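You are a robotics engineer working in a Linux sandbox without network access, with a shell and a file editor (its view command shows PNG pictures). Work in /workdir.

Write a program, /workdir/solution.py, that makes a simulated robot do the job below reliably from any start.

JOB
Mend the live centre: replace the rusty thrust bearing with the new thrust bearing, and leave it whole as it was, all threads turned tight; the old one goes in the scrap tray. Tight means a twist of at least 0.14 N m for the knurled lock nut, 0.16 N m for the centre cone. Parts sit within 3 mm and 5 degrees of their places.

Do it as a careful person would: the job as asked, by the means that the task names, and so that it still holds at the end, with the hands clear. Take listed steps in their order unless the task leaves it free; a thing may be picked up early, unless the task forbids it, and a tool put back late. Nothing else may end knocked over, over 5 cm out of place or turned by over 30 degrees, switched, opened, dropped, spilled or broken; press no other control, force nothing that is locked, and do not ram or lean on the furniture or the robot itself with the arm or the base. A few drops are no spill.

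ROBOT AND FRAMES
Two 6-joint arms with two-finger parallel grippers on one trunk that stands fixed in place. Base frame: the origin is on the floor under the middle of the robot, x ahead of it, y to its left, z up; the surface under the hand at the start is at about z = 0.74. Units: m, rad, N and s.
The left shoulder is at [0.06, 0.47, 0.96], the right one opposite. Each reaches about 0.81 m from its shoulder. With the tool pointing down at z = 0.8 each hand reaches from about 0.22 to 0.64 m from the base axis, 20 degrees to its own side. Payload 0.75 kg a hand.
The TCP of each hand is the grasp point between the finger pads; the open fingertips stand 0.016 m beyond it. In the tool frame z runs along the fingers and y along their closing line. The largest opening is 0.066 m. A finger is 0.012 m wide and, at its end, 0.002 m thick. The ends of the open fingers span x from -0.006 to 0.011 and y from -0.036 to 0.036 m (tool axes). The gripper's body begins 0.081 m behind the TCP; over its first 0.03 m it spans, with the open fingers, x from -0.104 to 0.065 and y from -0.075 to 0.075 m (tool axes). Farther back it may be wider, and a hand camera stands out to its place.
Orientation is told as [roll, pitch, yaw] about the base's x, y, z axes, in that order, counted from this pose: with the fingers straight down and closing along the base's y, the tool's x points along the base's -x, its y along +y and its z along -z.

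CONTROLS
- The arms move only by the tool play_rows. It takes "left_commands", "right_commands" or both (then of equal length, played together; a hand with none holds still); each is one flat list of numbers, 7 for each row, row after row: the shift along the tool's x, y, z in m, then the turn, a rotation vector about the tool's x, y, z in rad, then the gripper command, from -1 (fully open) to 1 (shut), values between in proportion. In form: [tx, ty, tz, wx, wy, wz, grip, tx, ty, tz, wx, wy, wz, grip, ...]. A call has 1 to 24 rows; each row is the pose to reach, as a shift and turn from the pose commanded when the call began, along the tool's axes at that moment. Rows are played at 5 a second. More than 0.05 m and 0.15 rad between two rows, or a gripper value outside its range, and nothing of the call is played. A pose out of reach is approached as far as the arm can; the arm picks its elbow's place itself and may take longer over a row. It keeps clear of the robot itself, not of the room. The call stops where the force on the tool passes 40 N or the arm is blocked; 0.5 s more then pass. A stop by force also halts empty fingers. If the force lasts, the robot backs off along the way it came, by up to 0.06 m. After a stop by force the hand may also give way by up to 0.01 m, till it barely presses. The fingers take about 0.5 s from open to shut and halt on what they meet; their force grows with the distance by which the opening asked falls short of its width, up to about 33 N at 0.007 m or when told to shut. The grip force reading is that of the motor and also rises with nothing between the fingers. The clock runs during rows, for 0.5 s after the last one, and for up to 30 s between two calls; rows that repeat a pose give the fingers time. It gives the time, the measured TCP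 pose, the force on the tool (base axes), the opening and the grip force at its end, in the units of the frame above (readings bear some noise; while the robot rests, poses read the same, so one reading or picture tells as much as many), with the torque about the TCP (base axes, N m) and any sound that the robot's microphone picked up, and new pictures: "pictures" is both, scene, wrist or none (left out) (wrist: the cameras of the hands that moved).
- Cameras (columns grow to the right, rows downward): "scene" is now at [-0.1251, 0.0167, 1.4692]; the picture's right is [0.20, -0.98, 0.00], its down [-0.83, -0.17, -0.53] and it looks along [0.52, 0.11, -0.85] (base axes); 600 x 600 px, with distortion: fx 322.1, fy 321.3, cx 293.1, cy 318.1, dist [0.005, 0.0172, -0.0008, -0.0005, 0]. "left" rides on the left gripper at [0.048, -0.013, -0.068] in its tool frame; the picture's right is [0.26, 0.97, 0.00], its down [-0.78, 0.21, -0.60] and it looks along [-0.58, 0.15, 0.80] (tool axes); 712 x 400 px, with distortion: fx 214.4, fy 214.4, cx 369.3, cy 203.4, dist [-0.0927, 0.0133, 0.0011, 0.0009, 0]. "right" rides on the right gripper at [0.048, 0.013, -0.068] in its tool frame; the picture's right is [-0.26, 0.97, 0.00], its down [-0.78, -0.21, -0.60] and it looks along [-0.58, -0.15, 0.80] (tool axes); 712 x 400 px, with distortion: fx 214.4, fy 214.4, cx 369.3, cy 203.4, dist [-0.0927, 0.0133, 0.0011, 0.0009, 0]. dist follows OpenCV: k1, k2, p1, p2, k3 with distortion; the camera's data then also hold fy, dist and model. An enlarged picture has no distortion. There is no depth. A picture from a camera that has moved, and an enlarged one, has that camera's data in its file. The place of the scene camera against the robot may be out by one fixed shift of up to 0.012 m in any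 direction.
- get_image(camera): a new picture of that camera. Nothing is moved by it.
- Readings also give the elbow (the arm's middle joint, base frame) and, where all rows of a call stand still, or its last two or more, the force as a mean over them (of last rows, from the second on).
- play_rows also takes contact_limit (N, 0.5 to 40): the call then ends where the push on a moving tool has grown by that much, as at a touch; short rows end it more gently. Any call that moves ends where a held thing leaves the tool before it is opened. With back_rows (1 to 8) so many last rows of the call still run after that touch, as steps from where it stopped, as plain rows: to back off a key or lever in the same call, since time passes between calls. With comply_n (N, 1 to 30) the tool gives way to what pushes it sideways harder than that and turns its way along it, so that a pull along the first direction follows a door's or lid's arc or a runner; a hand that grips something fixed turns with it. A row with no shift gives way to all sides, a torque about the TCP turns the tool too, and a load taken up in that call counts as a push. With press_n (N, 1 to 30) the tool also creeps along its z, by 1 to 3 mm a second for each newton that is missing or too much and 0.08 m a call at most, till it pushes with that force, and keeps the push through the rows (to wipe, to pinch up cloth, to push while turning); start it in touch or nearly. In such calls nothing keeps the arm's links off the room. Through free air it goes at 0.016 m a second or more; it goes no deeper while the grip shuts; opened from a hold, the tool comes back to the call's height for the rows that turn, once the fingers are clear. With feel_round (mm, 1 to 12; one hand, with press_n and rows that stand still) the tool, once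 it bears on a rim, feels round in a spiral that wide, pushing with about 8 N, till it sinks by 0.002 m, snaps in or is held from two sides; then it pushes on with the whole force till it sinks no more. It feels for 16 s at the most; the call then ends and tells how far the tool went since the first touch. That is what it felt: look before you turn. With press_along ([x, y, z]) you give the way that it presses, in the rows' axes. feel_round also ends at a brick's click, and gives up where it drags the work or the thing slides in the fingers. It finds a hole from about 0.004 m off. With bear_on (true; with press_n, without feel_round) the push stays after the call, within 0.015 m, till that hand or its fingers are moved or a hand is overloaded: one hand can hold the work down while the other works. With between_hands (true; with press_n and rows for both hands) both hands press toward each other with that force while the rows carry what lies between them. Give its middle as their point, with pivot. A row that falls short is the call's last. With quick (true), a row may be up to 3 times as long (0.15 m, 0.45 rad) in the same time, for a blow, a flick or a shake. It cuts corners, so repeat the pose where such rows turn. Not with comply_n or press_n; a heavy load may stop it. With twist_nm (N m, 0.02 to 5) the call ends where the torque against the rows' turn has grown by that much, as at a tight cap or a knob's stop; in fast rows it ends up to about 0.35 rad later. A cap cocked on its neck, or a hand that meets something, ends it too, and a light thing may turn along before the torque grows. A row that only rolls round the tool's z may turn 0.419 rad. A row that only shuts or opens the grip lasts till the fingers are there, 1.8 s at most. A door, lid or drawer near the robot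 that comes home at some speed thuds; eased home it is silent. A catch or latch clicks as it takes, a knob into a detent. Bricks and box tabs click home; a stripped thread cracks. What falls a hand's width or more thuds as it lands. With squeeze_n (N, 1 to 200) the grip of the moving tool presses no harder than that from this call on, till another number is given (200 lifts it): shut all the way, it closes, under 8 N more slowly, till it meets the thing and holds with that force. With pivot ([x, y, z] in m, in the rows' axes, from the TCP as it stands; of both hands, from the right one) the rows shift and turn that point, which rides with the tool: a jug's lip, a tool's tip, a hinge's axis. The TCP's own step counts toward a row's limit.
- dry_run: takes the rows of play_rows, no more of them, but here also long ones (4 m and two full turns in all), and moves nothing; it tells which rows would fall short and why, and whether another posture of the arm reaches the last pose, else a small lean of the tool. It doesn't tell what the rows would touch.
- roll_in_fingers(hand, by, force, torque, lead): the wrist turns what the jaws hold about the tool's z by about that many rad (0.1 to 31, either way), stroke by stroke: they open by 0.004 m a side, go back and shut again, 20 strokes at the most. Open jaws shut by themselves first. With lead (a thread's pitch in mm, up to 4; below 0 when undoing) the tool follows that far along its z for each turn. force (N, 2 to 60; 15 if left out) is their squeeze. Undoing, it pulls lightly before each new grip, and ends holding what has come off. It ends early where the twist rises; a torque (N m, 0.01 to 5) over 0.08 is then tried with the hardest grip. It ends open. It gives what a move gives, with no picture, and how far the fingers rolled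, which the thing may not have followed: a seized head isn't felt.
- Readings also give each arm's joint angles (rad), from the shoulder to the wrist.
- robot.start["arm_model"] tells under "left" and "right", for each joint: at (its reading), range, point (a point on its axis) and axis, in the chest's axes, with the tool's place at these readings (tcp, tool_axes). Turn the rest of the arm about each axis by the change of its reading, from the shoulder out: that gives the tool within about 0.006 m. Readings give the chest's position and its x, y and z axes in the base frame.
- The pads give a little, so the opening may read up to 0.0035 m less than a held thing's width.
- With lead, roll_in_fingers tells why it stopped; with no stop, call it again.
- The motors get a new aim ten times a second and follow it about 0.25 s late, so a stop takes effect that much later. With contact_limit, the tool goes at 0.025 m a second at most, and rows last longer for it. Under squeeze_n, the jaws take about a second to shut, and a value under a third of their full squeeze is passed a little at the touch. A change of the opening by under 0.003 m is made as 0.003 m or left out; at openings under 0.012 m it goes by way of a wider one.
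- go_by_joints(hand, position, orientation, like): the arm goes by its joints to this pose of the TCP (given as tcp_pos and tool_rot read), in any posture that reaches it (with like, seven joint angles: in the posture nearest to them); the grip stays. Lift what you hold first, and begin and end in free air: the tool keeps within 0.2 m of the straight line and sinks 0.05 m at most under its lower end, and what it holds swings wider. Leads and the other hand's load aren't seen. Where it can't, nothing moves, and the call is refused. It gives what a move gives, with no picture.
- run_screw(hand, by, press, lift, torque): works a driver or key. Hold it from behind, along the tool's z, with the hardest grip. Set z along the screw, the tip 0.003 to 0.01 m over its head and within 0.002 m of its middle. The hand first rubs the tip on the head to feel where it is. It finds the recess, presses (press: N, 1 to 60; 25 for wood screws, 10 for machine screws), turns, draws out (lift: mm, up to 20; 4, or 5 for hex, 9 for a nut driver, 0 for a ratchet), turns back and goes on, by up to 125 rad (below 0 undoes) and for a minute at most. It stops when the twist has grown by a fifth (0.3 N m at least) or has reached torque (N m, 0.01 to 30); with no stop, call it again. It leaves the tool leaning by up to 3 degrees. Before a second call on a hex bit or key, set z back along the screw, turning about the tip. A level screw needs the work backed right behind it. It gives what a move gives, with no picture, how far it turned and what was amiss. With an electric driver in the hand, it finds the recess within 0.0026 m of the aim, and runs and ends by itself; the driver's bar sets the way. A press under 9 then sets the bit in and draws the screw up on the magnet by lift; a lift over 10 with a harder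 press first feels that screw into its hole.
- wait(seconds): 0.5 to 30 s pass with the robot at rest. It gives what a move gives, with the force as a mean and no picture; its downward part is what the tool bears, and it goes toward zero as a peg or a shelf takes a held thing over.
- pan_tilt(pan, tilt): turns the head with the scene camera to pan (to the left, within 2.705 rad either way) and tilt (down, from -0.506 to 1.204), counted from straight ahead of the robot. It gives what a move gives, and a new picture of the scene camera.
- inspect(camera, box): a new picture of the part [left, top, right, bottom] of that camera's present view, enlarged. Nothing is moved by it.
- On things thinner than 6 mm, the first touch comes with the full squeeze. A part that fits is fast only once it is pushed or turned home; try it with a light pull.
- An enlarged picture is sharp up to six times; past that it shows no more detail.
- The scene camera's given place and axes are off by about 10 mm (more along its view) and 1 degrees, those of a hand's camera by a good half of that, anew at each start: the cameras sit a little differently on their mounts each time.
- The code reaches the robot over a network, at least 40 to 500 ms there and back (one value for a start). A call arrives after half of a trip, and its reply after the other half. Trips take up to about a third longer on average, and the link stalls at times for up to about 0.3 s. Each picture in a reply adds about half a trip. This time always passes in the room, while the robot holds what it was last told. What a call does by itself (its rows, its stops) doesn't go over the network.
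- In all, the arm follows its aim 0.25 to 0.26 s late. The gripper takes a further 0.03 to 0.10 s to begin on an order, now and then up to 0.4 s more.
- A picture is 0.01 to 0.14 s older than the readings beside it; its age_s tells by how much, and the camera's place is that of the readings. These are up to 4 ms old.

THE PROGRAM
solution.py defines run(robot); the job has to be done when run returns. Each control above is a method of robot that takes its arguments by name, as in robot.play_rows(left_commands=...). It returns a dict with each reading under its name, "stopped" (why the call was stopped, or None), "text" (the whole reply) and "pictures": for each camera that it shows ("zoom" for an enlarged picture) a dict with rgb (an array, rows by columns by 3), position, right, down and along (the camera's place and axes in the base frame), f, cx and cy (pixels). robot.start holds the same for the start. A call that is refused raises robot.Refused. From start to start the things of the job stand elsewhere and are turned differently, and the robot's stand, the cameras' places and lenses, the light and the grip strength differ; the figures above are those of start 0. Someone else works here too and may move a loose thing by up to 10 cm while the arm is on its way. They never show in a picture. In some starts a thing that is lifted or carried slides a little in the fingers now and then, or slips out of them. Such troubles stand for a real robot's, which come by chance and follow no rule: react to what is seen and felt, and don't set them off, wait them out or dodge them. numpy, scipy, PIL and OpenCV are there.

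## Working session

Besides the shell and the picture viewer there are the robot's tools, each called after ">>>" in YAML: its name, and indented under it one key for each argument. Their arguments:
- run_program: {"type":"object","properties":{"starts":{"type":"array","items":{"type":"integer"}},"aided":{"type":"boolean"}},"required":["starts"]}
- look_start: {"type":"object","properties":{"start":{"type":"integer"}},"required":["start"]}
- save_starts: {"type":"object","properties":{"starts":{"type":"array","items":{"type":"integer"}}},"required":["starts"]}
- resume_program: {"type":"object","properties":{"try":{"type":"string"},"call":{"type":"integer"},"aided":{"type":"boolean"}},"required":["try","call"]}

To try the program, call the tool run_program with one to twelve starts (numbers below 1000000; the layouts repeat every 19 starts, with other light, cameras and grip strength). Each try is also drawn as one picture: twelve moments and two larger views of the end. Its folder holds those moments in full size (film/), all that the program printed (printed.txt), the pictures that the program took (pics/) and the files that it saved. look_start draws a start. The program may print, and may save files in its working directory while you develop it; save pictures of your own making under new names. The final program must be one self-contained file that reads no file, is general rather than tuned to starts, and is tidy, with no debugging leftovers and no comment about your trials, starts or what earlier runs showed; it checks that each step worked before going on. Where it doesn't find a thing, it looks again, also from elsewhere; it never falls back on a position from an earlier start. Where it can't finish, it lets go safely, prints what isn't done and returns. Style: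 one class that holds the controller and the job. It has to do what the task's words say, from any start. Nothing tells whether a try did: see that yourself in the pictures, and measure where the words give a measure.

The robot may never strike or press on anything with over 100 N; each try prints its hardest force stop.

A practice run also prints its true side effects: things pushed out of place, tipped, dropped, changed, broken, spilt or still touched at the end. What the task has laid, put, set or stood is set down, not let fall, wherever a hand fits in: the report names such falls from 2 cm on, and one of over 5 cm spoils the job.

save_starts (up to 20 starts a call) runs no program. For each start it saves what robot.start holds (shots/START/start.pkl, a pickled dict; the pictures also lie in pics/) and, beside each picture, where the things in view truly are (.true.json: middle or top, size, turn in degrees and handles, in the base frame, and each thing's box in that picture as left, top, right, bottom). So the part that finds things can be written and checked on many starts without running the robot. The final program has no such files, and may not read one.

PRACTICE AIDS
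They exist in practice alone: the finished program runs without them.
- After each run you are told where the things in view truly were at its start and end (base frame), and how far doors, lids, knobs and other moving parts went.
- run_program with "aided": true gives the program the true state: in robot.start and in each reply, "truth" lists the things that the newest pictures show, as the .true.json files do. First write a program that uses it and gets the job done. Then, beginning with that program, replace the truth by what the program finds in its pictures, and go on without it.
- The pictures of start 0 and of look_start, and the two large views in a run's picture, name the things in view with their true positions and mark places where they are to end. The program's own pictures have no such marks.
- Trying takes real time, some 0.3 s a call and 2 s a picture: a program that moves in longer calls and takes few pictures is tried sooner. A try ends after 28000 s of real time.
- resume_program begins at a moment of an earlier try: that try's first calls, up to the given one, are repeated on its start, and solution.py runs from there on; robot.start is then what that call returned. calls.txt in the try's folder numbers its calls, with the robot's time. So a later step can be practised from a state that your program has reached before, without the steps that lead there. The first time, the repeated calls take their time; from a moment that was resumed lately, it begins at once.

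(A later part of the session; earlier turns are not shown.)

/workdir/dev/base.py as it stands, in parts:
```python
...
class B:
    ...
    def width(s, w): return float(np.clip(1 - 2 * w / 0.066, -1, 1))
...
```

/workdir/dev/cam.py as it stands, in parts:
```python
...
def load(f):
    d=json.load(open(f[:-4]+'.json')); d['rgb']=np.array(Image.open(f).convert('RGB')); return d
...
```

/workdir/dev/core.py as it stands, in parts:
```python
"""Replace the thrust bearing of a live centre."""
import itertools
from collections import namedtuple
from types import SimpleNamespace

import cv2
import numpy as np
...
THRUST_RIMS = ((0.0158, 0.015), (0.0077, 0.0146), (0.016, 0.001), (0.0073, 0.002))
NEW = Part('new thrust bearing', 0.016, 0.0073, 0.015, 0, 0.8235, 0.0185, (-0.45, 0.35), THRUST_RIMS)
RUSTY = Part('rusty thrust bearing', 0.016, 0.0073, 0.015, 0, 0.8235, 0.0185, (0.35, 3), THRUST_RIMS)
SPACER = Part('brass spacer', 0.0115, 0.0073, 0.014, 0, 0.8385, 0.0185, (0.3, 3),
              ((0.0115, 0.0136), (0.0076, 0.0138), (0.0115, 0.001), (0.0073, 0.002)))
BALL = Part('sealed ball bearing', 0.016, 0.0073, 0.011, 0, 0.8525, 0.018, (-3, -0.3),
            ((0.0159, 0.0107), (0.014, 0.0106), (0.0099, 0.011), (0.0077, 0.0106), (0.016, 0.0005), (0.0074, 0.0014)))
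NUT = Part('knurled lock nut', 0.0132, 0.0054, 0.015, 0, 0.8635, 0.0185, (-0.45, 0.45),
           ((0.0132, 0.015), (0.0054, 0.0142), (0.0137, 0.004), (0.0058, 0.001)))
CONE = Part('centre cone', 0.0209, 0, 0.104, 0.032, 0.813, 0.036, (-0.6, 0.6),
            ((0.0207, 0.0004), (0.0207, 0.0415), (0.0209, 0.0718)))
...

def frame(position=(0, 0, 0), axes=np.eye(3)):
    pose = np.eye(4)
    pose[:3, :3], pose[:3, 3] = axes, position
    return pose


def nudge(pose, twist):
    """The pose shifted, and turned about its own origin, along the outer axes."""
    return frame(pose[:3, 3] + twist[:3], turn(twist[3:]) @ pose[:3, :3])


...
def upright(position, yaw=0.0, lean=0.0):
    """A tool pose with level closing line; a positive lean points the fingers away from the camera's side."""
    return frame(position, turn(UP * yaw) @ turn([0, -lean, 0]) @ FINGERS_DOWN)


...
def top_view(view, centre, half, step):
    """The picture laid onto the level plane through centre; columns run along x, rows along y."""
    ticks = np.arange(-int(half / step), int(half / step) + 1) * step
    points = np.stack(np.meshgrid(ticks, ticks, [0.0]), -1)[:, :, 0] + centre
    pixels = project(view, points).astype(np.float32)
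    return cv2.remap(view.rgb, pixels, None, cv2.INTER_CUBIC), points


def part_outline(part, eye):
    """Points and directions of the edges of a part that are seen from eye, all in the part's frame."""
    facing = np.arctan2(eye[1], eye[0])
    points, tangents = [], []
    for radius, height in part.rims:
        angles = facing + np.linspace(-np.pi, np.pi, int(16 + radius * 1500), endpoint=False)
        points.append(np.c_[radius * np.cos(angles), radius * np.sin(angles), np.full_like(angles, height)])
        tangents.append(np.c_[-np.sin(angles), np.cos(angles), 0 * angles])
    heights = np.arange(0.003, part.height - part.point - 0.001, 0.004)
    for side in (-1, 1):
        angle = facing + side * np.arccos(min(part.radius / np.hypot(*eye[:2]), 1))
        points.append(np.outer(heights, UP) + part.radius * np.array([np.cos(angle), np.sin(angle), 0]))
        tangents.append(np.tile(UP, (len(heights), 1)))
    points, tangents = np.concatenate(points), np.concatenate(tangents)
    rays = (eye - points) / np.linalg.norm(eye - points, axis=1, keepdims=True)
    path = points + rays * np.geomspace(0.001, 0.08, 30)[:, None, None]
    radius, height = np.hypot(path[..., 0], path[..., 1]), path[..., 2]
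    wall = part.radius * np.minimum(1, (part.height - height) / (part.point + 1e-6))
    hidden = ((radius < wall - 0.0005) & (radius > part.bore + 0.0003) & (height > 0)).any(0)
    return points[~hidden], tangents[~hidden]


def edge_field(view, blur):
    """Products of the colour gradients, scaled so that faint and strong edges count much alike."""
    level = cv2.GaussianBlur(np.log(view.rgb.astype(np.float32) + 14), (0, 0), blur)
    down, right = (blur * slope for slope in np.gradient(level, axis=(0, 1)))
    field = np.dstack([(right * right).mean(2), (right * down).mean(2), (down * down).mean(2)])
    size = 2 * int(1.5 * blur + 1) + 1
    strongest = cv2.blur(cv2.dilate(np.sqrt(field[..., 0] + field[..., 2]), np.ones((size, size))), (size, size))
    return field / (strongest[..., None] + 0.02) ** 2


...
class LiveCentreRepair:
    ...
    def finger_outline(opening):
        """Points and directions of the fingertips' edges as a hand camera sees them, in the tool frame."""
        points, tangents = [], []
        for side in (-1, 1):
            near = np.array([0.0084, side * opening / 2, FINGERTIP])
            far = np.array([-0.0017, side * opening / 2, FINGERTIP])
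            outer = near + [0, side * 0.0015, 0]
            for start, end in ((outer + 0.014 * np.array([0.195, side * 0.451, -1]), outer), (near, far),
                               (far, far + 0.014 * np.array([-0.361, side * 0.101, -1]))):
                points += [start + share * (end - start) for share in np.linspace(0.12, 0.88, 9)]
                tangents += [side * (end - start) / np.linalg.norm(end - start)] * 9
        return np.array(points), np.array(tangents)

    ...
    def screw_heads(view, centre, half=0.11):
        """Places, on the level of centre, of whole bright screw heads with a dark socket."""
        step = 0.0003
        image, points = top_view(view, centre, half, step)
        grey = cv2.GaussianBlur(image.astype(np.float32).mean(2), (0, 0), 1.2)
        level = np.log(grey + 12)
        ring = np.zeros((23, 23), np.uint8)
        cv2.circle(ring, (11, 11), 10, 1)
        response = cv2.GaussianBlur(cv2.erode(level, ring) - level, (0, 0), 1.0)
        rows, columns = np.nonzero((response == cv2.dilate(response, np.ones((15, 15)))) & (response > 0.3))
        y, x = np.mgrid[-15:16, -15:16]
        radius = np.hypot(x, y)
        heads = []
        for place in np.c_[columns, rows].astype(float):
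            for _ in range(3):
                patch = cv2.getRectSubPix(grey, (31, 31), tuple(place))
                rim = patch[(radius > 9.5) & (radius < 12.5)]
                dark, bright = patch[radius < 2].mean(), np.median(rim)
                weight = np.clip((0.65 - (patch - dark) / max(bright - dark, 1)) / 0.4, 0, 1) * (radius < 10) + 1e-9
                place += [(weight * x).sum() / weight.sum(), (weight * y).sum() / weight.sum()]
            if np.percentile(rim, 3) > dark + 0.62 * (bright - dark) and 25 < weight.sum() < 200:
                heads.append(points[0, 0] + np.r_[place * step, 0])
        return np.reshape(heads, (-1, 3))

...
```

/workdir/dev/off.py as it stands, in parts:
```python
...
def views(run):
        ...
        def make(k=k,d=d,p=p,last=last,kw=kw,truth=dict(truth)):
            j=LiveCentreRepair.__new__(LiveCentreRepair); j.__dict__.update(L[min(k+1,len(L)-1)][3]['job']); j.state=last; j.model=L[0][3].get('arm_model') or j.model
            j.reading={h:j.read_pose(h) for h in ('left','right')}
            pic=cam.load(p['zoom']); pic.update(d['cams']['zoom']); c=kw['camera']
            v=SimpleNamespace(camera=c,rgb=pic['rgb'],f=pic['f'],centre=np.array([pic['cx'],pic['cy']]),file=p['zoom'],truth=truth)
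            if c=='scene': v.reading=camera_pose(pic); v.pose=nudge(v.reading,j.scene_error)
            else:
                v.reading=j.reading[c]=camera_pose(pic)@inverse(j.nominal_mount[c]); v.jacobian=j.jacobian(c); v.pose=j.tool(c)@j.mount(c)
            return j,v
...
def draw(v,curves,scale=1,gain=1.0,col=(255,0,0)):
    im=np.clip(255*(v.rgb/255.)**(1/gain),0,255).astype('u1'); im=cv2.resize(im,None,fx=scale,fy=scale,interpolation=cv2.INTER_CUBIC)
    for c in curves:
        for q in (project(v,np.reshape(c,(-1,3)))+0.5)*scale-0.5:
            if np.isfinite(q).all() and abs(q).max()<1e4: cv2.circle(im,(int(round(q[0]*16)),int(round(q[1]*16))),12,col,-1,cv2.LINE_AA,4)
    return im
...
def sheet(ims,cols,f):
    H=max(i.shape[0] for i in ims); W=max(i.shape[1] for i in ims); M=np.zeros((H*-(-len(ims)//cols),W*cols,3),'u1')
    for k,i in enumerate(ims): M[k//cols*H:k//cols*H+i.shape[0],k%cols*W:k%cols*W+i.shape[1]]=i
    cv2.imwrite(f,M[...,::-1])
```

```bash
cd /workdir; cp dev/core.py dev/core_old.py; cat > dev/part1.py <<'E'
"""Replace the thrust bearing of a live centre.

The left arm works at the spindle; the right arm fetches and carries what lies beyond its reach. The arms read their
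poses only roughly, so the hand cameras are calibrated on the fingers and on the screws of the base plate, and every
close approach is steered by them.
"""
import itertools
from collections import namedtuple
from functools import partial
from types import SimpleNamespace

import cv2
import numpy as np
from scipy import ndimage
from scipy.optimize import least_squares
from scipy.spatial.transform import Rotation

UP = np.array([0.0, 0.0, 1.0])
FINGERS_DOWN = np.diag([-1.0, 1.0, -1.0])

# The robot.
SHOULDERS = {'left': np.array([0.06, 0.47, 0.96]), 'right': np.array([0.06, -0.47, 0.96])}
PARKED = {'left': np.array([0.3, 0.5, 1.07]), 'right': np.array([0.3, -0.4, 1.07])}
JOINTS = [0, 1, 3, 4, 5, 6]
HAND_LENGTH = 0.2
REACH = 0.588
WRIST_TURN = 2.75
FULL_OPENING = 0.066
FINGERTIP = 0.016
MOUNT_SPREAD = np.array([0.006] * 3 + [0.008] * 3)
PLAY_SPREAD = np.array([0.003, 0.0015, 0.0015, 0.005, 0.005, 0.005])
SLACK = np.array([0.003, 0.013, 0.009, 0.002, 0.004, 0.005])
HOP = np.array([0.005, -0.012, -0.016, 0.004, 0.028, 0.008])
# Boxes round the hand, in the tool frame: x from, x to, half width, z from, z to, share of the opening in the width.
HAND_BOXES = np.array([[-0.006, 0.011, 0.006, 0.006, 0.016, 0.5], [-0.011, 0.013, 0.012, -0.006, 0.006, 0.5],
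                       [-0.02, 0.02, 0.025, -0.035, -0.006, 0.5], [-0.03, 0.03, 0.035, -0.081, -0.035, 0.5],
                       [0.03, 0.068, 0.03, -0.1, -0.055, 0], [-0.035, 0.035, 0.075, -0.111, -0.081, 0],
                       [-0.104, -0.03, 0.025, -0.14, -0.081, 0], [-0.055, 0.055, 0.055, -0.25, -0.111, 0]])

# The bench. Sizes are lengths along x, y and z.
TABLE = 0.74
TRAY_FLOOR = 0.744
SPINDLE_TOP = 0.88
WORK_AREA = ((0.2, 0.72), (-0.3, 0.6))
PLATE_SIZE = np.array([0.1, 0.13, 0.011])
BLOCK_SIZE = np.array([0.06, 0.06, 0.04])
SCREWS = np.array([[x, y, 0.015] for x in (-0.038, 0.038) for y in (-0.053, 0.053)])
LEAFLET = np.array([[0, -0.21, 0], [0, 0.21, 0], [0.16, 0.21, 0.265], [0.16, -0.21, 0.265]])
Tray = namedtuple('Tray', 'name size tint')
PARTS_TRAY = Tray('parts tray', (0.17, 0.2, 0.012), (-2.5, 5, -2.5))
SCRAP_TRAY = Tray('scrap tray', (0.12, 0.1, 0.03), (1.6, -0.8, -0.8))
PLATE_TINT = (-7, 0, 7)

# Turned parts. point: length of the conical top; seat: height of the underside when fitted; thread: how far it screws
# down; hold: height of the TCP over the underside; warmth: range of log(red / blue); rims: radius and height of edges.
Part = namedtuple('Part', 'name radius bore height point seat thread hold weight warmth rims')
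PITCH = 0.0015
THRUST_RIMS = ((0.0158, 0.015), (0.0077, 0.0146), (0.016, 0.001), (0.0073, 0.002))
NEW = Part('new thrust bearing', 0.016, 0.0073, 0.015, 0, 0.8235, 0, 0.0185, 0, (-0.45, 0.35), THRUST_RIMS)
RUSTY = Part('rusty thrust bearing', 0.016, 0.0073, 0.015, 0, 0.8235, 0, 0.0185, 0, (0.35, 3), THRUST_RIMS)
SPACER = Part('brass spacer', 0.0115, 0.0073, 0.014, 0, 0.8385, 0, 0.0195, 0, (0.3, 3),
              ((0.0115, 0.0136), (0.0076, 0.0138), (0.0115, 0.001), (0.0073, 0.002)))
BALL = Part('sealed ball bearing', 0.016, 0.0073, 0.011, 0, 0.8525, 0, 0.018, 0, (-3, -0.3),
            ((0.0159, 0.0107), (0.014, 0.0106), (0.0099, 0.011), (0.0077, 0.0106), (0.016, 0.0005), (0.0074, 0.0014)))
NUT = Part('knurled lock nut', 0.0132, 0.0054, 0.015, 0, 0.8635, 0.009, 0.0195, 0, (-0.45, 0.45),
           ((0.0132, 0.015), (0.0054, 0.0142), (0.0137, 0.004), (0.0058, 0.001)))
CONE = Part('centre cone', 0.0209, 0, 0.104, 0.032, 0.813, 0.005, 0.036, 5, (-0.6, 0.6),
            ((0.0207, 0.0004), (0.0207, 0.0415), (0.0209, 0.0718)))


def turn(vector):
    return cv2.Rodrigues(np.asarray(vector, float))[0]


def turn_vector(matrix):
    return Rotation.from_matrix(matrix).as_rotvec()


def frame(position=(0, 0, 0), axes=np.eye(3)):
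    pose = np.eye(4)
    pose[:3, :3], pose[:3, 3] = axes, position
    return pose


def on_table(x, y, yaw=0.0):
    return frame([x, y, TABLE], turn(UP * yaw))


def nudge(pose, twist):
    """The pose shifted, and turned about its own origin, along the outer axes."""
    return frame(pose[:3, 3] + twist[:3], turn(twist[3:]) @ pose[:3, :3])


def raised(pose, height):
    return frame(pose[:3, 3] + UP * height, pose[:3, :3])


def apply(pose, points):
    return np.asarray(points) @ pose[:3, :3].T + pose[:3, 3]


def inverse(pose):
    return frame(-pose[:3, 3] @ pose[:3, :3], pose[:3, :3].T)


def upright(position, yaw=0.0, lean=0.0):
    """A tool pose with level closing line; a positive lean points the fingers away from the camera's side."""
    return frame(position, turn(UP * yaw) @ turn([0, -lean, 0]) @ FINGERS_DOWN)


def apart(one, other):
    """The level distance."""
    return np.linalg.norm((np.asarray(one) - other)[..., :2], axis=-1)


def bearing(origin, target):
    return np.arctan2(target[1] - origin[1], target[0] - origin[0])


def grid(*ticks):
    return np.stack(np.meshgrid(*ticks, indexing='ij'), -1).reshape(-1, len(ticks))


def box_corners(size):
    return grid([-0.5, 0.5], [-0.5, 0.5], [0, 1]) * size


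def box_walls(size):
    corners = np.array([[-0.5, -0.5, 0], [-0.5, 0.5, 0], [0.5, 0.5, 0], [0.5, -0.5, 0]]) * size
    rim = polygon(corners, 0.005)[0]
    return np.concatenate([rim + UP * height for height in np.arange(size[2], 0, -0.008)])


def column(place, radius, top):
    """Points on an upright cylinder that reaches from the table to the given height."""
    angles, heights = grid(np.arange(16) * np.pi / 8, np.arange(top, TABLE, -0.008)).T
    return np.c_[place[0] + radius * np.cos(angles), place[1] + radius * np.sin(angles), heights]


def polygon(corners, spacing):
    """Points along a closed polygon, and its direction at each."""
    points, tangents = [], []
    for start, end in zip(corners, np.roll(corners, -1, axis=0)):
        length = np.linalg.norm(end - start)
        shares = np.arange(0, 1, spacing / length)
        points.append(start + np.outer(shares, end - start))
        tangents.append(np.tile((end - start) / length, (len(shares), 1)))
    return np.concatenate(points), np.concatenate(tangents)


def clearance(tool, opening, points):
    """The least distance between the hand and the points."""
    local = apply(inverse(tool), points)[:, None]
    x_from, x_to, half, z_from, z_to, share = HAND_BOXES.T
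    low, high = np.c_[x_from, -half - share * opening, z_from], np.c_[x_to, half + share * opening, z_to]
    return np.linalg.norm(np.maximum(np.maximum(low - local, local - high), 0), axis=2).min(initial=1)


def camera_pose(picture):
    u, _, v = np.linalg.svd(np.array([picture['right'], picture['down'], picture['along']]).T)
    return frame(picture['position'], u @ v)


def project(view, points, pose=None):
    local = apply(inverse(view.pose if pose is None else pose), points)
    return local[..., :2] / np.maximum(local[..., 2:], 1e-3) * view.f + view.centre


def sample(image, pixels):
    flat = pixels.reshape(-1, 2)
    out = [ndimage.map_coordinates(layer, flat.T[::-1], order=1, cval=np.nan)
           for layer in np.atleast_3d(image).transpose(2, 0, 1)]
    return np.stack(out, -1).reshape(pixels.shape[:-1] + image.shape[2:])


def log_colours(rgb):
    return np.log(rgb.astype(np.float32) + 14)


def normals(view, points, tangents, pose=None):
    pixels = project(view, points, pose)
    along = project(view, points + 1e-4 * tangents, pose) - pixels
    along /= np.linalg.norm(along, axis=-1, keepdims=True) + 1e-12
    return pixels, along[..., ::-1] * [-1, 1]


def top_view(view, centre, half, step):
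    """The picture laid onto the level plane through centre; columns run along x, rows along y."""
    ticks = np.arange(-int(half / step), int(half / step) + 1) * step
    points = np.stack(np.meshgrid(ticks, ticks, [0.0]), -1)[:, :, 0] + centre
    pixels = project(view, points).astype(np.float32)
    return cv2.remap(view.rgb, pixels, None, cv2.INTER_CUBIC), points


def part_outline(part, eye):
    """Points and directions of the edges of a part that are seen from eye, all in the part's frame."""
    facing = np.arctan2(eye[1], eye[0])
    points, tangents = [], []
    for radius, height in part.rims:
        angles = facing + np.linspace(-np.pi, np.pi, int(16 + radius * 1500), endpoint=False)
        points.append(np.c_[radius * np.cos(angles), radius * np.sin(angles), np.full_like(angles, height)])
        tangents.append(np.c_[-np.sin(angles), np.cos(angles), 0 * angles])
    heights = np.arange(0.003, part.height - part.point - 0.001, 0.004)
    for side in (-1, 1):
        angle = facing + side * np.arccos(min(part.radius / np.hypot(*eye[:2]), 1))
        points.append(np.outer(heights, UP) + part.radius * np.array([np.cos(angle), np.sin(angle), 0]))
        tangents.append(np.tile(UP, (len(heights), 1)))
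    points, tangents = np.concatenate(points), np.concatenate(tangents)
    rays = (eye - points) / np.linalg.norm(eye - points, axis=1, keepdims=True)
    path = points + rays * np.geomspace(0.001, 0.08, 30)[:, None, None]
    radius, height = np.hypot(path[..., 0], path[..., 1]), path[..., 2]
    wall = part.radius * np.minimum(1, (part.height - height) / (part.point + 1e-6))
    hidden = ((radius < wall - 0.0005) & (radius > part.bore + 0.0003) & (height > 0)).any(0)
    return points[~hidden], tangents[~hidden]


def edge_field(view, blur):
    """Products of the colour gradients, scaled so that faint and strong edges count much alike."""
    blur = round(blur, 1)
    if blur not in view.fields:
        level = cv2.GaussianBlur(log_colours(view.rgb), (0, 0), blur)
        down, right = (blur * slope for slope in np.gradient(level, axis=(0, 1)))
        field = np.dstack([(right * right).mean(2), (right * down).mean(2), (down * down).mean(2)])
        size = 2 * int(1.5 * blur + 1) + 1
        strongest = cv2.blur(cv2.dilate(np.sqrt(field[..., 0] + field[..., 2]), np.ones((size, size))), (size, size))
        view.fields[blur] = field / (strongest[..., None] + 0.02) ** 2
    return view.fields[blur]


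def fit_outline(view, outline, size, pose, span, step, finest):
    """The pose within span (a twist) at which an outline best meets the picture's edges, and its score."""
    lever = np.r_[1, 1, 1, [size] * 3]
    free = np.asarray(span) > 0
    pixel = np.linalg.norm(view.pose[:3, 3] - pose[:3, 3]) / view.f
    step = max(step, 1.3 * pixel)
    counts = np.ceil(np.asarray(span) * lever / step).astype(int)
    while True:
        twists = grid(*[np.arange(-count, count + 1) for count in counts]) * step / lever
        points, tangents = outline(apply(inverse(pose), view.pose[:3, 3]))
        points = apply(pose, points)
        x, y = normals(view, points, tangents @ pose[:3, :3].T)[1].T
        pivot = points.mean(0)
        edges = edge_field(view, max(0.55 * step / pixel, 0.9))
        scores = []
        for some in np.array_split(twists, len(twists) // 4000 + 1):
            pixels = project(view, points + some[:, None, :3] + np.cross(some[:, None, 3:], points - pivot))
            field = cv2.remap(edges, pixels.astype(np.float32), None, cv2.INTER_LINEAR)
            across = field[..., 0] * x * x + 2 * field[..., 1] * x * y + field[..., 2] * y * y
            along = field[..., 0] + field[..., 2] - across
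            scores.extend((np.sqrt(np.abs(across)) - np.sqrt(np.abs(along))).mean(1))
        best = twists[np.argmax(scores)]
        pose = nudge(pose, np.r_[best[:3] + np.cross(best[3:], pose[:3, 3] - pivot), best[3:]])
        if step < finest:
            return pose, max(scores)
        step, counts = step / 2, 3 * free if free.sum() < 4 else 2 * free


def fit_part(view, part, pose, span, finest=0.0002):
    return fit_outline(view, partial(part_outline, part), 0.6 * part.height + 0.006, pose, span, 0.001, finest)


def finger_outline(opening):
    """Points and directions of the fingertips' edges as a hand camera sees them, in the tool frame."""
    points, tangents = [], []
    for side in (-1, 1):
        near = np.array([0.0084, side * opening / 2, FINGERTIP])
        far = np.array([-0.0017, side * opening / 2, FINGERTIP])
        outer = near + [0, side * 0.0015, 0]
        for start, end in ((outer + 0.014 * np.array([0.195, side * 0.451, -1]), outer), (near, far),
                           (far, far + 0.014 * np.array([-0.361, side * 0.101, -1]))):
            points += [start + share * (end - start) for share in np.linspace(0.12, 0.88, 9)]
            tangents += [side * (end - start) / np.linalg.norm(end - start)] * 9
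    return np.array(points), np.array(tangents)


def screw_heads(view, centre, half):
    """Places, on the level of centre, of whole bright screw heads with a dark socket."""
    step = 0.0003
    image, points = top_view(view, centre, half, step)
    grey = cv2.GaussianBlur(image.astype(np.float32).mean(2), (0, 0), 1.2)
    level = np.log(grey + 12)
    ring = np.zeros((23, 23), np.uint8)
    cv2.circle(ring, (11, 11), 10, 1)
    response = cv2.GaussianBlur(cv2.erode(level, ring) - level, (0, 0), 1.0)
    rows, columns = np.nonzero((response == cv2.dilate(response, np.ones((15, 15)))) & (response > 0.3))
    y, x = np.mgrid[-15:16, -15:16]
    radius = np.hypot(x, y)
    heads = []
    for place in np.c_[columns, rows].astype(float):
        for _ in range(3):
            patch = cv2.getRectSubPix(grey, (31, 31), tuple(place))
            rim = patch[(radius > 9.5) & (radius < 12.5)]
            dark, bright = patch[radius < 2].mean(), np.median(rim)
            weight = np.clip((0.65 - (patch - dark) / max(bright - dark, 1)) / 0.4, 0, 1) * (radius < 10) + 1e-9
            place += [(weight * x).sum() / weight.sum(), (weight * y).sum() / weight.sum()]
        if np.percentile(rim, 3) > dark + 0.62 * (bright - dark) and 25 < weight.sum() < 200:
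            heads.append(points[0, 0] + np.r_[place * step, 0])
    return np.reshape(heads, (-1, 3))


def pair_screws(heads, plate, slack, tolerance):
    """The plate's screws that were seen, and their heads, for a plate that lies within slack of the given pose."""
    expected = apply(plate, SCREWS)
    best = (0, 0, [], [])
    for head, screw in itertools.product(heads, expected):
        if apart(head, screw) < slack:
            gaps = apart(expected[:, None] + head - screw, heads)
            which = np.nonzero(gaps.min(1) < tolerance)[0]
            if (len(which), -apart(head, screw)) > best[:2]:
                best = (len(which), -apart(head, screw), which, gaps.argmin(1)[which])
    return SCREWS[best[2]], heads[best[3]]


E
cat > dev/part2.py <<'E'
class LiveCentreRepair:
    """Steers the robot through the job. A step that fails raises RuntimeError."""

    def __init__(self, robot):
        self.robot = robot
        self.state = robot.start
        self.model = robot.start['arm_model']
        self.lenses, self.white = {}, {}
        for camera, picture in robot.start['pictures'].items():
            self.lenses[camera] = dict(picture, size=picture['rgb'].shape[1::-1], rgb=None)
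            colours = log_colours(picture['rgb'][picture['rgb'].mean(2) > np.median(picture['rgb'])])
            self.white[camera] = np.median(colours - colours[:, 1:2], axis=0)
        self.reading = {hand: self.read_pose(hand) for hand in SHOULDERS}
        self.nominal_mount = {hand: inverse(self.reading[hand]) @ camera_pose(self.lenses[hand]) for hand in SHOULDERS}
        self.mount_error, self.joint_error, self.play, self.side = (
            {hand: np.zeros(6) for hand in SHOULDERS} for _ in range(4))
        self.grip = dict.fromkeys(SHOULDERS, -1.0)
        self.calibrated = set()
        self.scene_error = np.zeros(6)
        self.plate = self.leaflet = None
        self.trays = {}
        self.bare_spots = []
        self.places = {}
        self.held = None

    # ------------------------------------------------------------------ the arms' model

    def call(self, control, **arguments):
        try:
            reply = getattr(self.robot, control)(**arguments)
        except self.robot.Refused as refusal:
            raise RuntimeError(f'{control} was refused: {refusal}')
        if 'left_tcp_pos' in reply:
            self.state = reply
            self.reading = {hand: self.read_pose(hand) for hand in SHOULDERS}
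        return reply

    def read_pose(self, hand):
        axes = Rotation.from_euler('xyz', self.state[hand + '_tool_rot']).as_matrix() @ FINGERS_DOWN
        return frame(self.state[hand + '_tcp_pos'], axes)

    def jacobian(self, hand):
        model, angles = self.model[hand], self.state[hand + '_joint angles']
        chain = frame(self.state['chest position'], np.array(self.state['chest axes']).T)
        columns = []
        for joint in JOINTS:
            axis, point = np.array(model['axis'][joint]), np.array(model['point'][joint])
            direction = chain[:3, :3] @ axis
            columns.append(np.r_[np.cross(direction, self.reading[hand][:3, 3] - apply(chain, point)), direction])
            rotation = turn(axis * (angles[joint] - model['at'][joint]))
            chain = chain @ frame(point - rotation @ point, rotation)
        return np.array(columns).T

    def tool(self, hand):
        """Best estimate of where the tool truly is."""
        return nudge(self.reading[hand], self.jacobian(hand) @ (self.joint_error[hand] + self.play[hand]))

    def mount(self, hand, error=None):
        return nudge(self.nominal_mount[hand], self.mount_error[hand] if error is None else error)

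    def opening(self, hand):
        return self.state[hand + '_gripper_width']

    def wrist_angle(self, hand):
        return self.state[hand + '_joint angles'][-1]

    # ------------------------------------------------------------------ cameras

    def look(self, camera, points, margin=8):
        """An enlarged picture that holds the given points."""
        lens = self.lenses[camera]
        if camera == 'scene':
            pose = nudge(camera_pose(lens), self.scene_error)
        else:
            pose = self.tool(camera) @ self.mount(camera)
        local = apply(inverse(pose), points)
        flat = np.clip(local[:, :2] / np.maximum(local[:, 2:], 1e-3), -2, 2)
        radius = np.minimum((flat ** 2).sum(1, keepdims=True), 4)
        k1, k2 = lens.get('dist', (0, 0))[:2]
        pixels = flat * (1 + k1 * radius + k2 * radius ** 2) * lens['f'] + [lens['cx'], lens['cy']]
        size = np.array(lens['size'])
        half = np.minimum(np.maximum(np.ptp(pixels, axis=0) / 2 + margin, size / 12), size / 2)
        middle = np.clip((pixels.min(0) + pixels.max(0)) / 2, half, size - half)
        box = [int(round(value)) for value in (*(middle - half), *(middle + half))]
        picture = self.call('inspect', camera=camera, box=box)['pictures']['zoom']
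        view = SimpleNamespace(camera=camera, rgb=picture['rgb'], f=picture['f'], fields={},
                               centre=np.array([picture['cx'], picture['cy']]))
        if camera == 'scene':
            view.reading = camera_pose(picture)
            view.pose = nudge(view.reading, self.scene_error)
        else:
            view.reading = self.reading[camera] = camera_pose(picture) @ inverse(self.nominal_mount[camera])
            view.jacobian = self.jacobian(camera)
            view.pose = self.tool(camera) @ self.mount(camera)
        return view

    def tint(self, view, weights):
        """How strongly each pixel shows a colour, with the camera's own cast taken out."""
        colours = cv2.GaussianBlur(log_colours(view.rgb), (0, 0), 1.0) - self.white[view.camera]
        return colours @ np.float32(weights)

    def blobs(self, view, weights):
        """The pixels of each patch of a colour, largest first."""
        labels, _ = ndimage.label(ndimage.binary_opening(self.tint(view, weights) > 1))
        sizes = np.bincount(labels.ravel())[1:]
        return [np.argwhere(labels == index + 1)[:, ::-1] for index in np.argsort(-sizes)[:8] if sizes[index] > 150]

    @staticmethod
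    def on_level(view, pixel, height):
        ray = view.pose[:3, :3] @ np.r_[(pixel - view.centre) / view.f, 1]
        return view.pose[:3, 3] + ray * (height - view.pose[2, 3]) / ray[2]

    # ------------------------------------------------------------------ finding the things on the bench

    def find_plate(self, overview):
        """Find the base plate by its colour and the pattern of its screws."""
        for blob in self.blobs(overview, PLATE_TINT):
            guess = self.on_level(overview, blob.mean(0), TABLE + SCREWS[0, 2])
            if not all(low < value < high for value, (low, high) in zip(guess, WORK_AREA)):
                continue
            view = self.look('scene', guess + box_corners([0.2, 0.2, 0]), margin=0)
            heads = screw_heads(view, guess, 0.11)
            for yaw in sorted(np.arange(-1.56, 1.6, 0.06), key=abs):
                screws, found = pair_screws(heads, on_table(*guess[:2], yaw), 0.04, 0.006)
                if len(screws) >= 3:
                    fit = least_squares(lambda x: (apply(on_table(*x), screws) - found).ravel(), [*guess[:2], yaw])
                    self.plate = on_table(*fit.x)
                    return True
        return False

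    def find_tray(self, view, tray):
        """Fit the tray's outline to the patch of its colour."""
        angles = np.arange(24) * np.pi / 12
        directions = np.array([np.cos(angles), np.sin(angles)])
        for blob in self.blobs(view, tray.tint)[:2]:
            extent = (blob @ directions).max(0)

            def misfit(x):
                return (project(view, apply(on_table(*x), box_corners(tray.size))) @ directions).max(0) - extent

            guess = self.on_level(view, blob.mean(0), TABLE)
            fit = min((least_squares(misfit, [*guess[:2], yaw], loss='soft_l1', x_scale=[0.01, 0.01, 0.1])
                       for yaw in np.arange(6) * np.pi / 6), key=lambda result: result.cost)
            error = np.abs(fit.fun).mean() * np.linalg.norm(guess - view.pose[:3, 3]) / view.f
            self.dbg('tray', tray.name, fit.x, round(error, 4))
            if error < 0.005:
                self.trays[tray] = on_table(*fit.x)
                return True
        return False

    def find_leaflet(self, view):
        """Find the leaflet that stands behind the spindle, so as to keep clear of it."""
        def fit(pose, span, finest):
            return fit_outline(view, lambda eye: polygon(LEAFLET, 0.025), 0.2, pose, span, 0.006, finest)

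        x, y = self.plate[:2, 3]
        poses = [fit(on_table(x + 0.22, y, yaw), [0.14, 0.2, 0, 0, 0, 0], 1) for yaw in np.arange(-0.5, 0.51, 0.04)]
        pose, score = fit(max(poses, key=lambda found: found[1])[0], [0.01, 0.01, 0, 0, 0, 0.04], 0.003)
        self.dbg('leaflet', pose[:2, 3], turn_vector(pose[:3, :3])[2].round(2), round(score, 2))
        if score > 0.25:
            self.leaflet = pose

    def find_bare_spots(self, view):
        """Note where the table's top is seen with nothing on it."""
        spots = grid(np.arange(0.26, 0.56, 0.02), np.arange(-0.14, 0.3, 0.02), [TABLE])
        patch = grid(*[np.linspace(-0.033, 0.033, 9)] * 2, [0])
        grey = cv2.GaussianBlur(log_colours(view.rgb).mean(2), (0, 0), 1.5)
        shades = np.nan_to_num(sample(grey, project(view, spots[:, None] + patch)))
        table = np.percentile(shades[np.abs(spots[:, 0] - self.plate[0, 3]) < 0.06], 65)
        self.bare_spots = spots[(np.ptp(shades, axis=1) < 0.16) & (np.abs(shades.mean(1) - table) < 0.22)]

E
cat dev/part1.py dev/part2.py > dev/core.py; cat >> dev/core.py <<'E'
    def dbg(self, *a):
        print(*a)
E
sed -i "s/v=SimpleNamespace(camera=c,rgb/v=SimpleNamespace(fields={},camera=c,rgb/" dev/off.py
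cat > /tmp/sv.py <<'E'
import sys,glob,time; sys.path.insert(0,'/workdir/dev')
from off import *
ims=[]
for s in range(19):
    run=('012' if s<10 else '013')+f'_start{s}'
    V=views(run); j,v=V[4](); t=v.truth; v7=V[7]()[1]
    rgb=cam.load(f'/workdir/runs/{run}/pics/000_scene.png')['rgb']
    c=log_colours(rgb[rgb.mean(2)>np.median(rgb)]); j.white={'scene':np.median(c-c[:,1:2],axis=0)}; j.trays={}
    tried=[]
    def look(cam_,pts,margin=0): tried.append(np.mean(pts,0)[:2]); return v7
    j.look=look; out=[]; j.dbg=lambda *a: out.extend(a[1:])
    t0=time.time(); ok=j.find_plate(v); c=np.array(t['centre cone']['centre'])
    if not ok: print(s,'NO PLATE',tried,c); j.plate=on_table(*c[:2])
    e=(j.plate[:2,3]-c[:2])*1e3; g=(tried[-1]-c[:2])*1e3 if tried else None
    j.plate=on_table(*c[:2]); 
    sc,fd=pair_screws(screw_heads(v7,c*[1,1,0]+UP*.755,.11),j.plate,.04,.006); px=project(v7,fd); sp=np.r_[[.01]*3,[.015]*3]
    x=least_squares(lambda x:np.r_[(project(v7,apply(j.plate,sc),nudge(v7.reading,x*sp))-px).ravel()/.3,x],np.zeros(6)).x*sp
    v.pose=nudge(v.reading,x)
    r=[j.find_tray(v,T) for T in (PARTS_TRAY,SCRAP_TRAY)]; j.leaflet=None; j.find_leaflet(v); j.find_bare_spots(v)
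    er=[((j.trays[T][:2,3]-t[n]['centre'][:2])*1e3).round(0) if T in j.trays else None for T,n in ((PARTS_TRAY,'green parts tray'),(SCRAP_TRAY,'scrap tray'))]
    print(s,len(tried),g.round(0),e.round(0),er,out[2],out[5],out[6:],len(j.bare_spots),round(time.time()-t0,1))
    cur=[apply(j.trays[T],box_walls(T.size))[::3] for T in j.trays]+[j.bare_spots]+([apply(j.leaflet,polygon(LEAFLET,.01)[0])] if j.leaflet is not None else [])
    ims.append(draw(v,cur,col=(255,255,0))[:420,100:580])
sheet(ims,4,'/tmp/s.png')
E
python3 /tmp/sv.py
```

```text
0 2 [ -3. -26.] [  6. -25.] [array([5., 2.]), array([5., 1.])] 0.0036 0.0045 [array([0.6033, 0.1393]), np.float64(-0.17), np.float64(0.55)] 74 1.5
1 2 [-24. -21.] [-15. -19.] [array([6., 3.]), array([7., 1.])] 0.0044 0.005 [array([0.578 , 0.1878]), np.float64(0.03), np.float64(0.57)] 109 1.5
2 2 [-13.  -1.] [-5.  1.] [array([6., 3.]), None] 0.0042 0.0051 [array([0.6621, 0.1831]), np.float64(-0.23), np.float64(0.53)] 80 1.2
3 3 [-24. -14.] [-16. -12.] [array([6., 3.]), array([7., 1.])] 0.0041 0.005 [array([0.6547, 0.0447]), np.float64(0.24), np.float64(0.58)] 79 1.3
4 3 [-12.  -7.] [-3. -5.] [array([6., 3.]), array([ 8., -0.])] 0.0036 0.0045 [array([0.6565, 0.2145]), np.float64(-0.3), np.float64(0.48)] 101 1.1
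5 2 [-5. -7.] [ 3. -5.] [array([5., 3.]), array([ 7., -0.])] 0.0043 0.0048 [array([0.5007, 0.2523]), np.float64(-0.12), np.float64(0.57)] 54 1.0
6 3 [-17. -25.] [ -8. -24.] [array([6., 3.]), array([8., 1.])] 0.0036 0.0048 [array([0.6414, 0.0664]), np.float64(0.03), np.float64(0.52)] 94 1.1
7 2 [-5. -3.] [ 3. -1.] [array([5., 2.]), array([ 7., -1.])] 0.0036 0.0047 [array([0.5969, 0.1102]), np.float64(0.0), np.float64(0.58)] 104 1.0
8 2 [9. 1.] [17.  3.] [array([6., 2.]), array([ 7., -1.])] 0.0038 0.0047 [array([0.6485, 0.1051]), np.float64(0.05), np.float64(0.57)] 121 1.1
9 2 [-12.  -2.] [-5. -0.] [array([5., 2.]), array([ 7., -0.])] 0.0037 0.0046 [array([0.5279, 0.0762]), np.float64(0.24), np.float64(0.6)] 62 1.5
10 3 [-4. 19.] [ 5. 19.] [array([5., 2.]), array([7., 1.])] 0.0035 0.0047 [array([0.6622, 0.0602]), np.float64(-0.12), np.float64(0.54)] 33 1.5
11 3 [-23.  -6.] [-13.  -4.] [array([6., 3.]), array([7., 0.])] 0.0038 0.0047 [array([0.6385, 0.2766]), np.float64(0.05), np.float64(0.53)] 123 1.5
12 2 [-1. -6.] [ 7. -4.] [array([6., 3.]), None] 0.004 0.005 [array([0.6163, 0.0783]), np.float64(0.08), np.float64(0.59)] 121 1.1
13 2 [ 5. 14.] [12. 16.] [array([5., 2.]), array([8., 0.])] 0.0036 0.0048 [array([0.4958, 0.1702]), np.float64(-0.08), np.float64(0.57)] 40 1.0
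14 2 [-19. -11.] [-10.  -9.] [array([5., 3.]), array([7., 1.])] 0.0039 0.0048 [array([0.469, 0.222]), np.float64(0.02), np.float64(0.57)] 47 1.0
15 2 [-4.  5.] [4. 7.] [array([6., 3.]), None] 0.0041 0.0051 [array([0.5245, 0.171 ]), np.float64(0.06), np.float64(0.61)] 63 1.2
16 2 [-33.  -8.] [-24.  -7.] [array([6., 3.]), array([7., 1.])] 0.0037 0.0046 [array([0.6201, 0.0978]), np.float64(0.07), np.float64(0.58)] 115 1.5
17 2 [-8. -9.] [ 1. -7.] [array([5., 3.]), array([7., 1.])] 0.0039 0.0048 [array([0.6082, 0.0684]), np.float64(-0.13), np.float64(0.57)] 131 1.5
18 2 [-9.  4.] [1. 7.] [array([6., 3.]), array([6., 1.])] 0.0042 0.0045 [array([0.565 , 0.0555]), np.float64(0.1), np.float64(0.59)] 101 1.5
```

View /tmp/s.png

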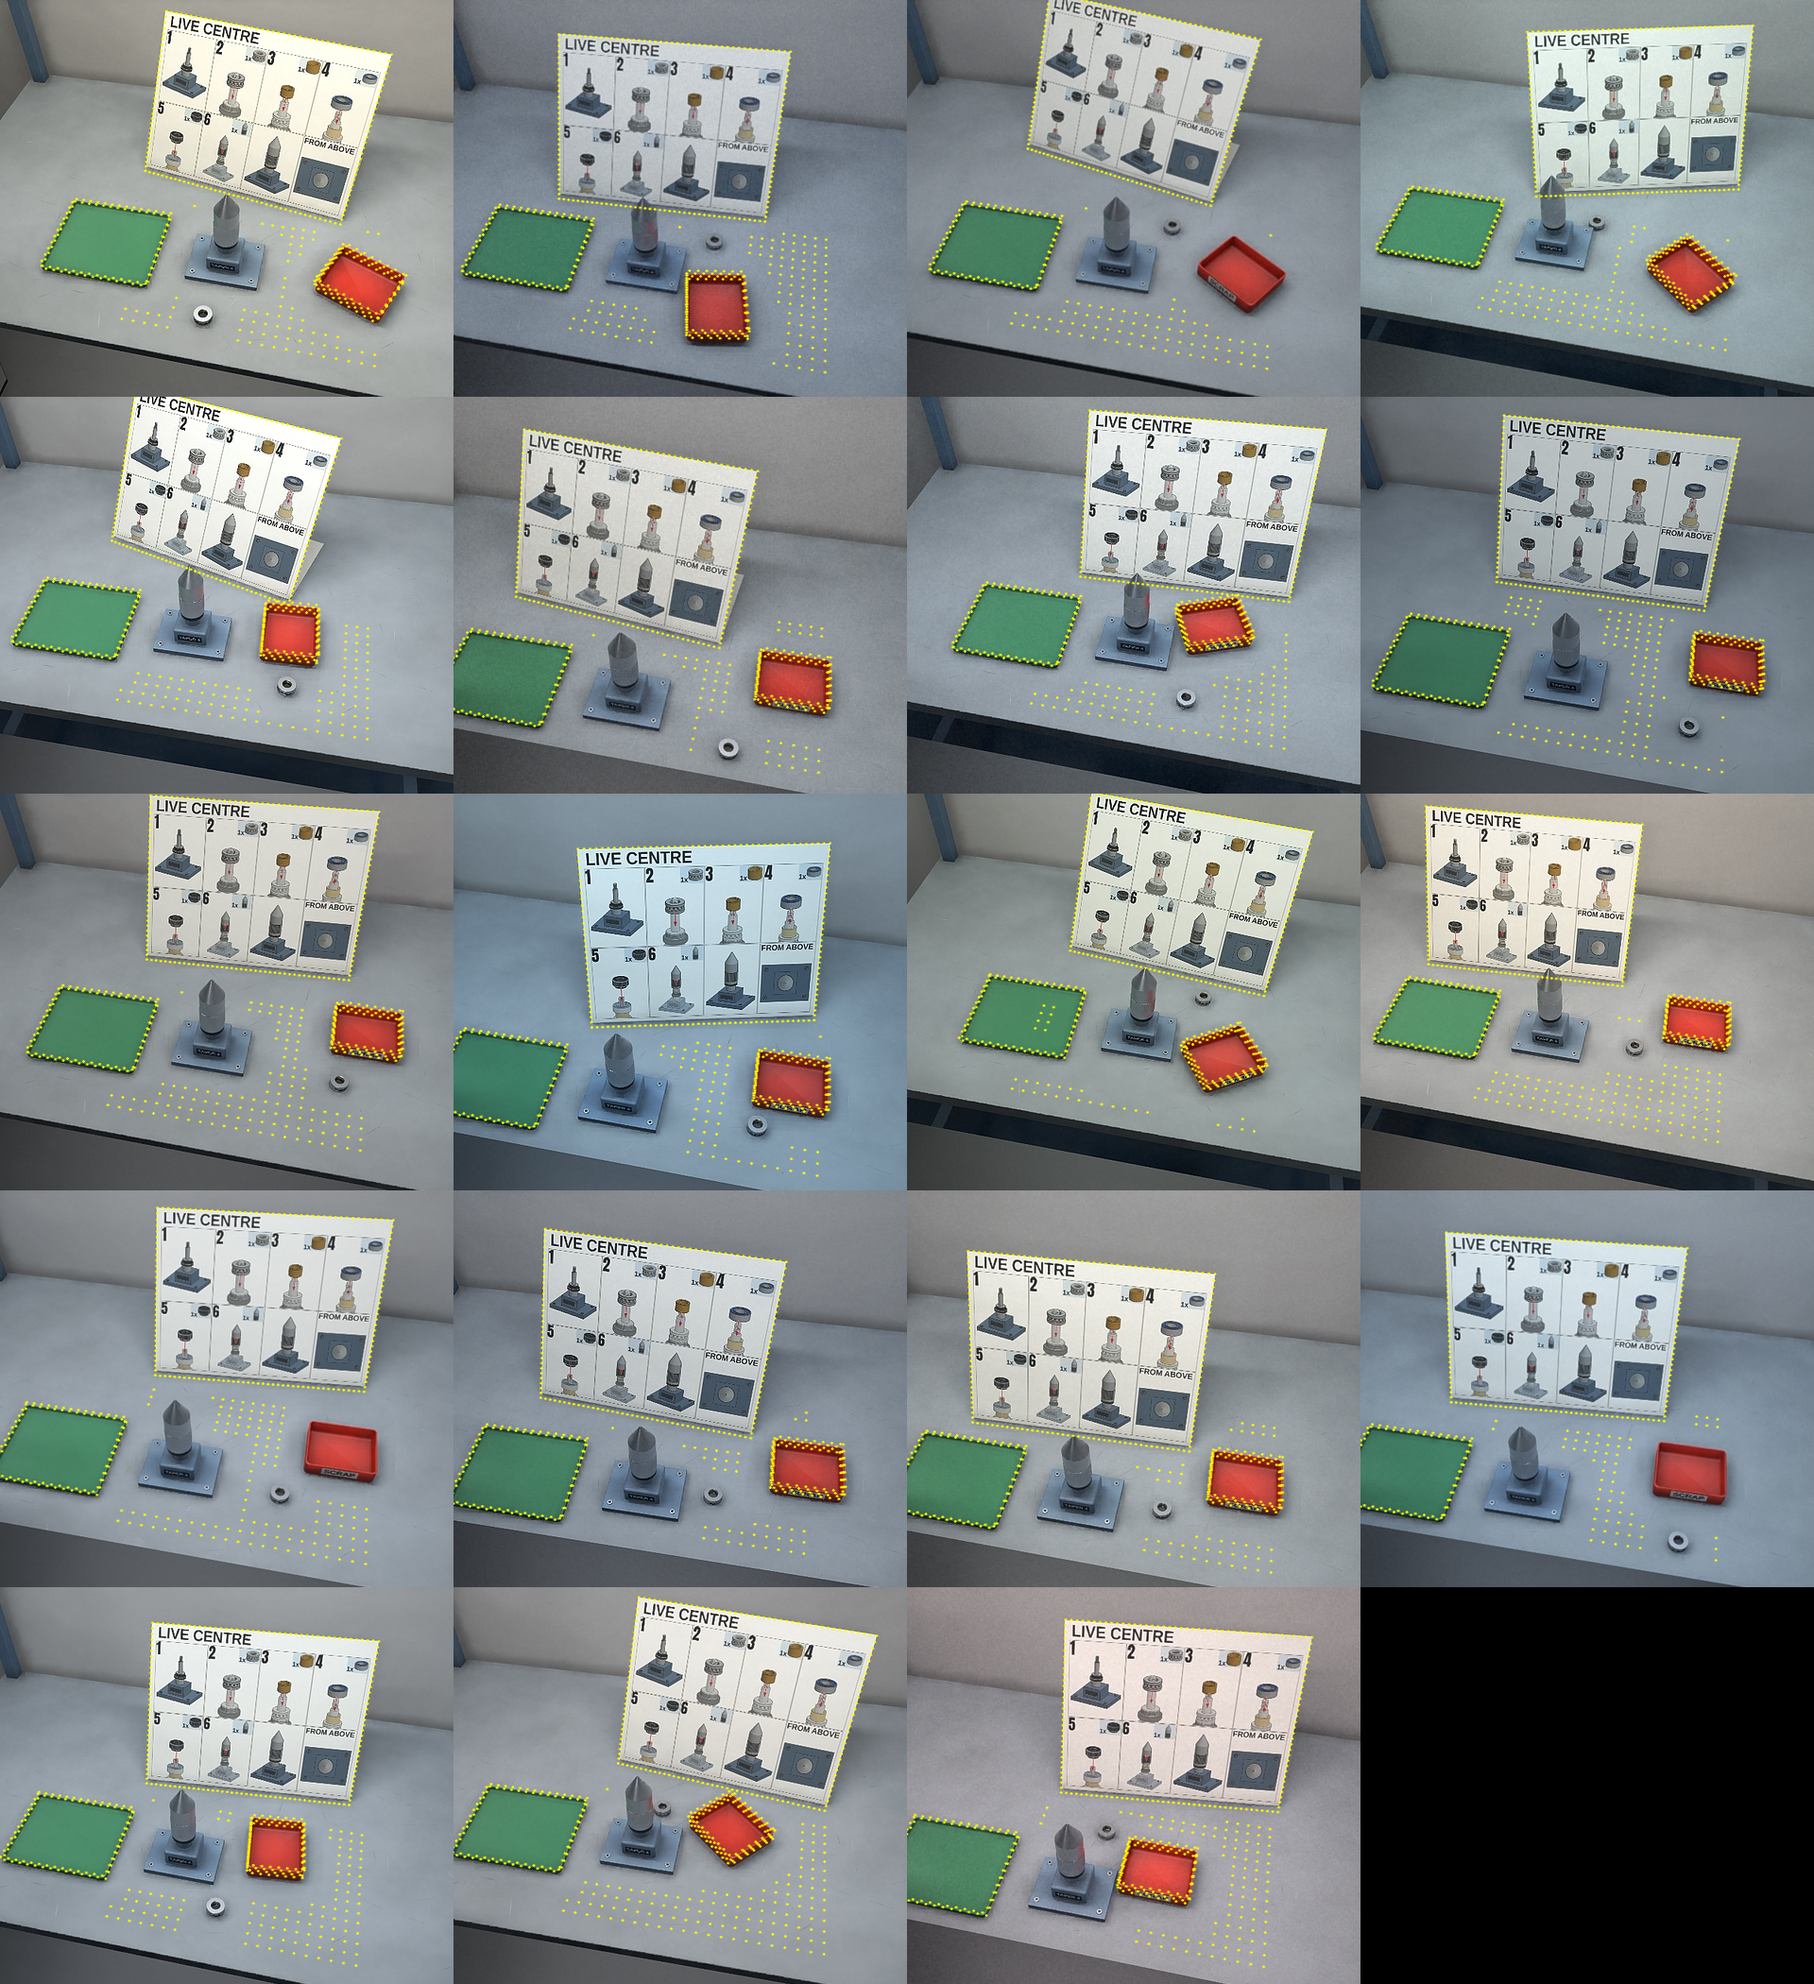

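```bash
cd /workdir; cat > /tmp/sv2.py <<'E'
import sys,glob,time; sys.path.insert(0,'/workdir/dev')
from off import *
ims=[]
for s in (0,2,12):
    run=('012' if s<10 else '013')+f'_start{s}'
    V=views(run); j,v=V[4](); t=v.truth; v7=V[7]()[1]
    rgb=cam.load(f'/workdir/runs/{run}/pics/000_scene.png')['rgb']
    c=log_colours(rgb[rgb.mean(2)>np.median(rgb)]); j.white={'scene':np.median(c-c[:,1:2],axis=0)}; j.trays={}
    c=np.array(t['centre cone']['centre']);j.plate=on_table(*c[:2]); 
    sc,fd=pair_screws(screw_heads(v7,c*[1,1,0]+UP*.755,.11),j.plate,.04,.006); px=project(v7,fd); sp=np.r_[[.01]*3,[.015]*3]
    x=least_squares(lambda x:np.r_[(project(v7,apply(j.plate,sc),nudge(v7.reading,x*sp))-px).ravel()/.3,x],np.zeros(6)).x*sp
    v.pose=nudge(v.reading,x)
    for T,n in ((PARTS_TRAY,'green parts tray'),(SCRAP_TRAY,'scrap tray')):
        P=on_table(*t[n]['centre'][:2],np.radians(t[n]['yaw']+(90 if T is PARTS_TRAY else 0)))
        q=project(v,apply(P,box_corners(T.size))); m=q.mean(0).astype(int)
        im=draw(v,[apply(P,box_corners(T.size))],scale=3,col=(255,255,0)); mask=cv2.resize((j.tint(v,T.tint)>1).astype('u1'),None,fx=3,fy=3,interpolation=cv2.INTER_NEAREST)
        im[(mask-cv2.erode(mask,np.ones((3,3))))>0]=(0,255,255)
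        ims.append(im[m[1]*3-180:m[1]*3+180,m[0]*3-240:m[0]*3+240]); print(np.percentile(j.tint(v,T.tint)[m[1]-10:m[1]+10,m[0]-10:m[0]+10],[5,50]))
sheet(ims,2,'/tmp/s.png')
E
python3 /tmp/sv2.py
```

```text
[1.8876 1.9151]
[1.6236 1.7824]
[1.8731 1.9152]
[1.551  1.6471]
[1.9107 1.9372]
[1.4997 1.58  ]
```

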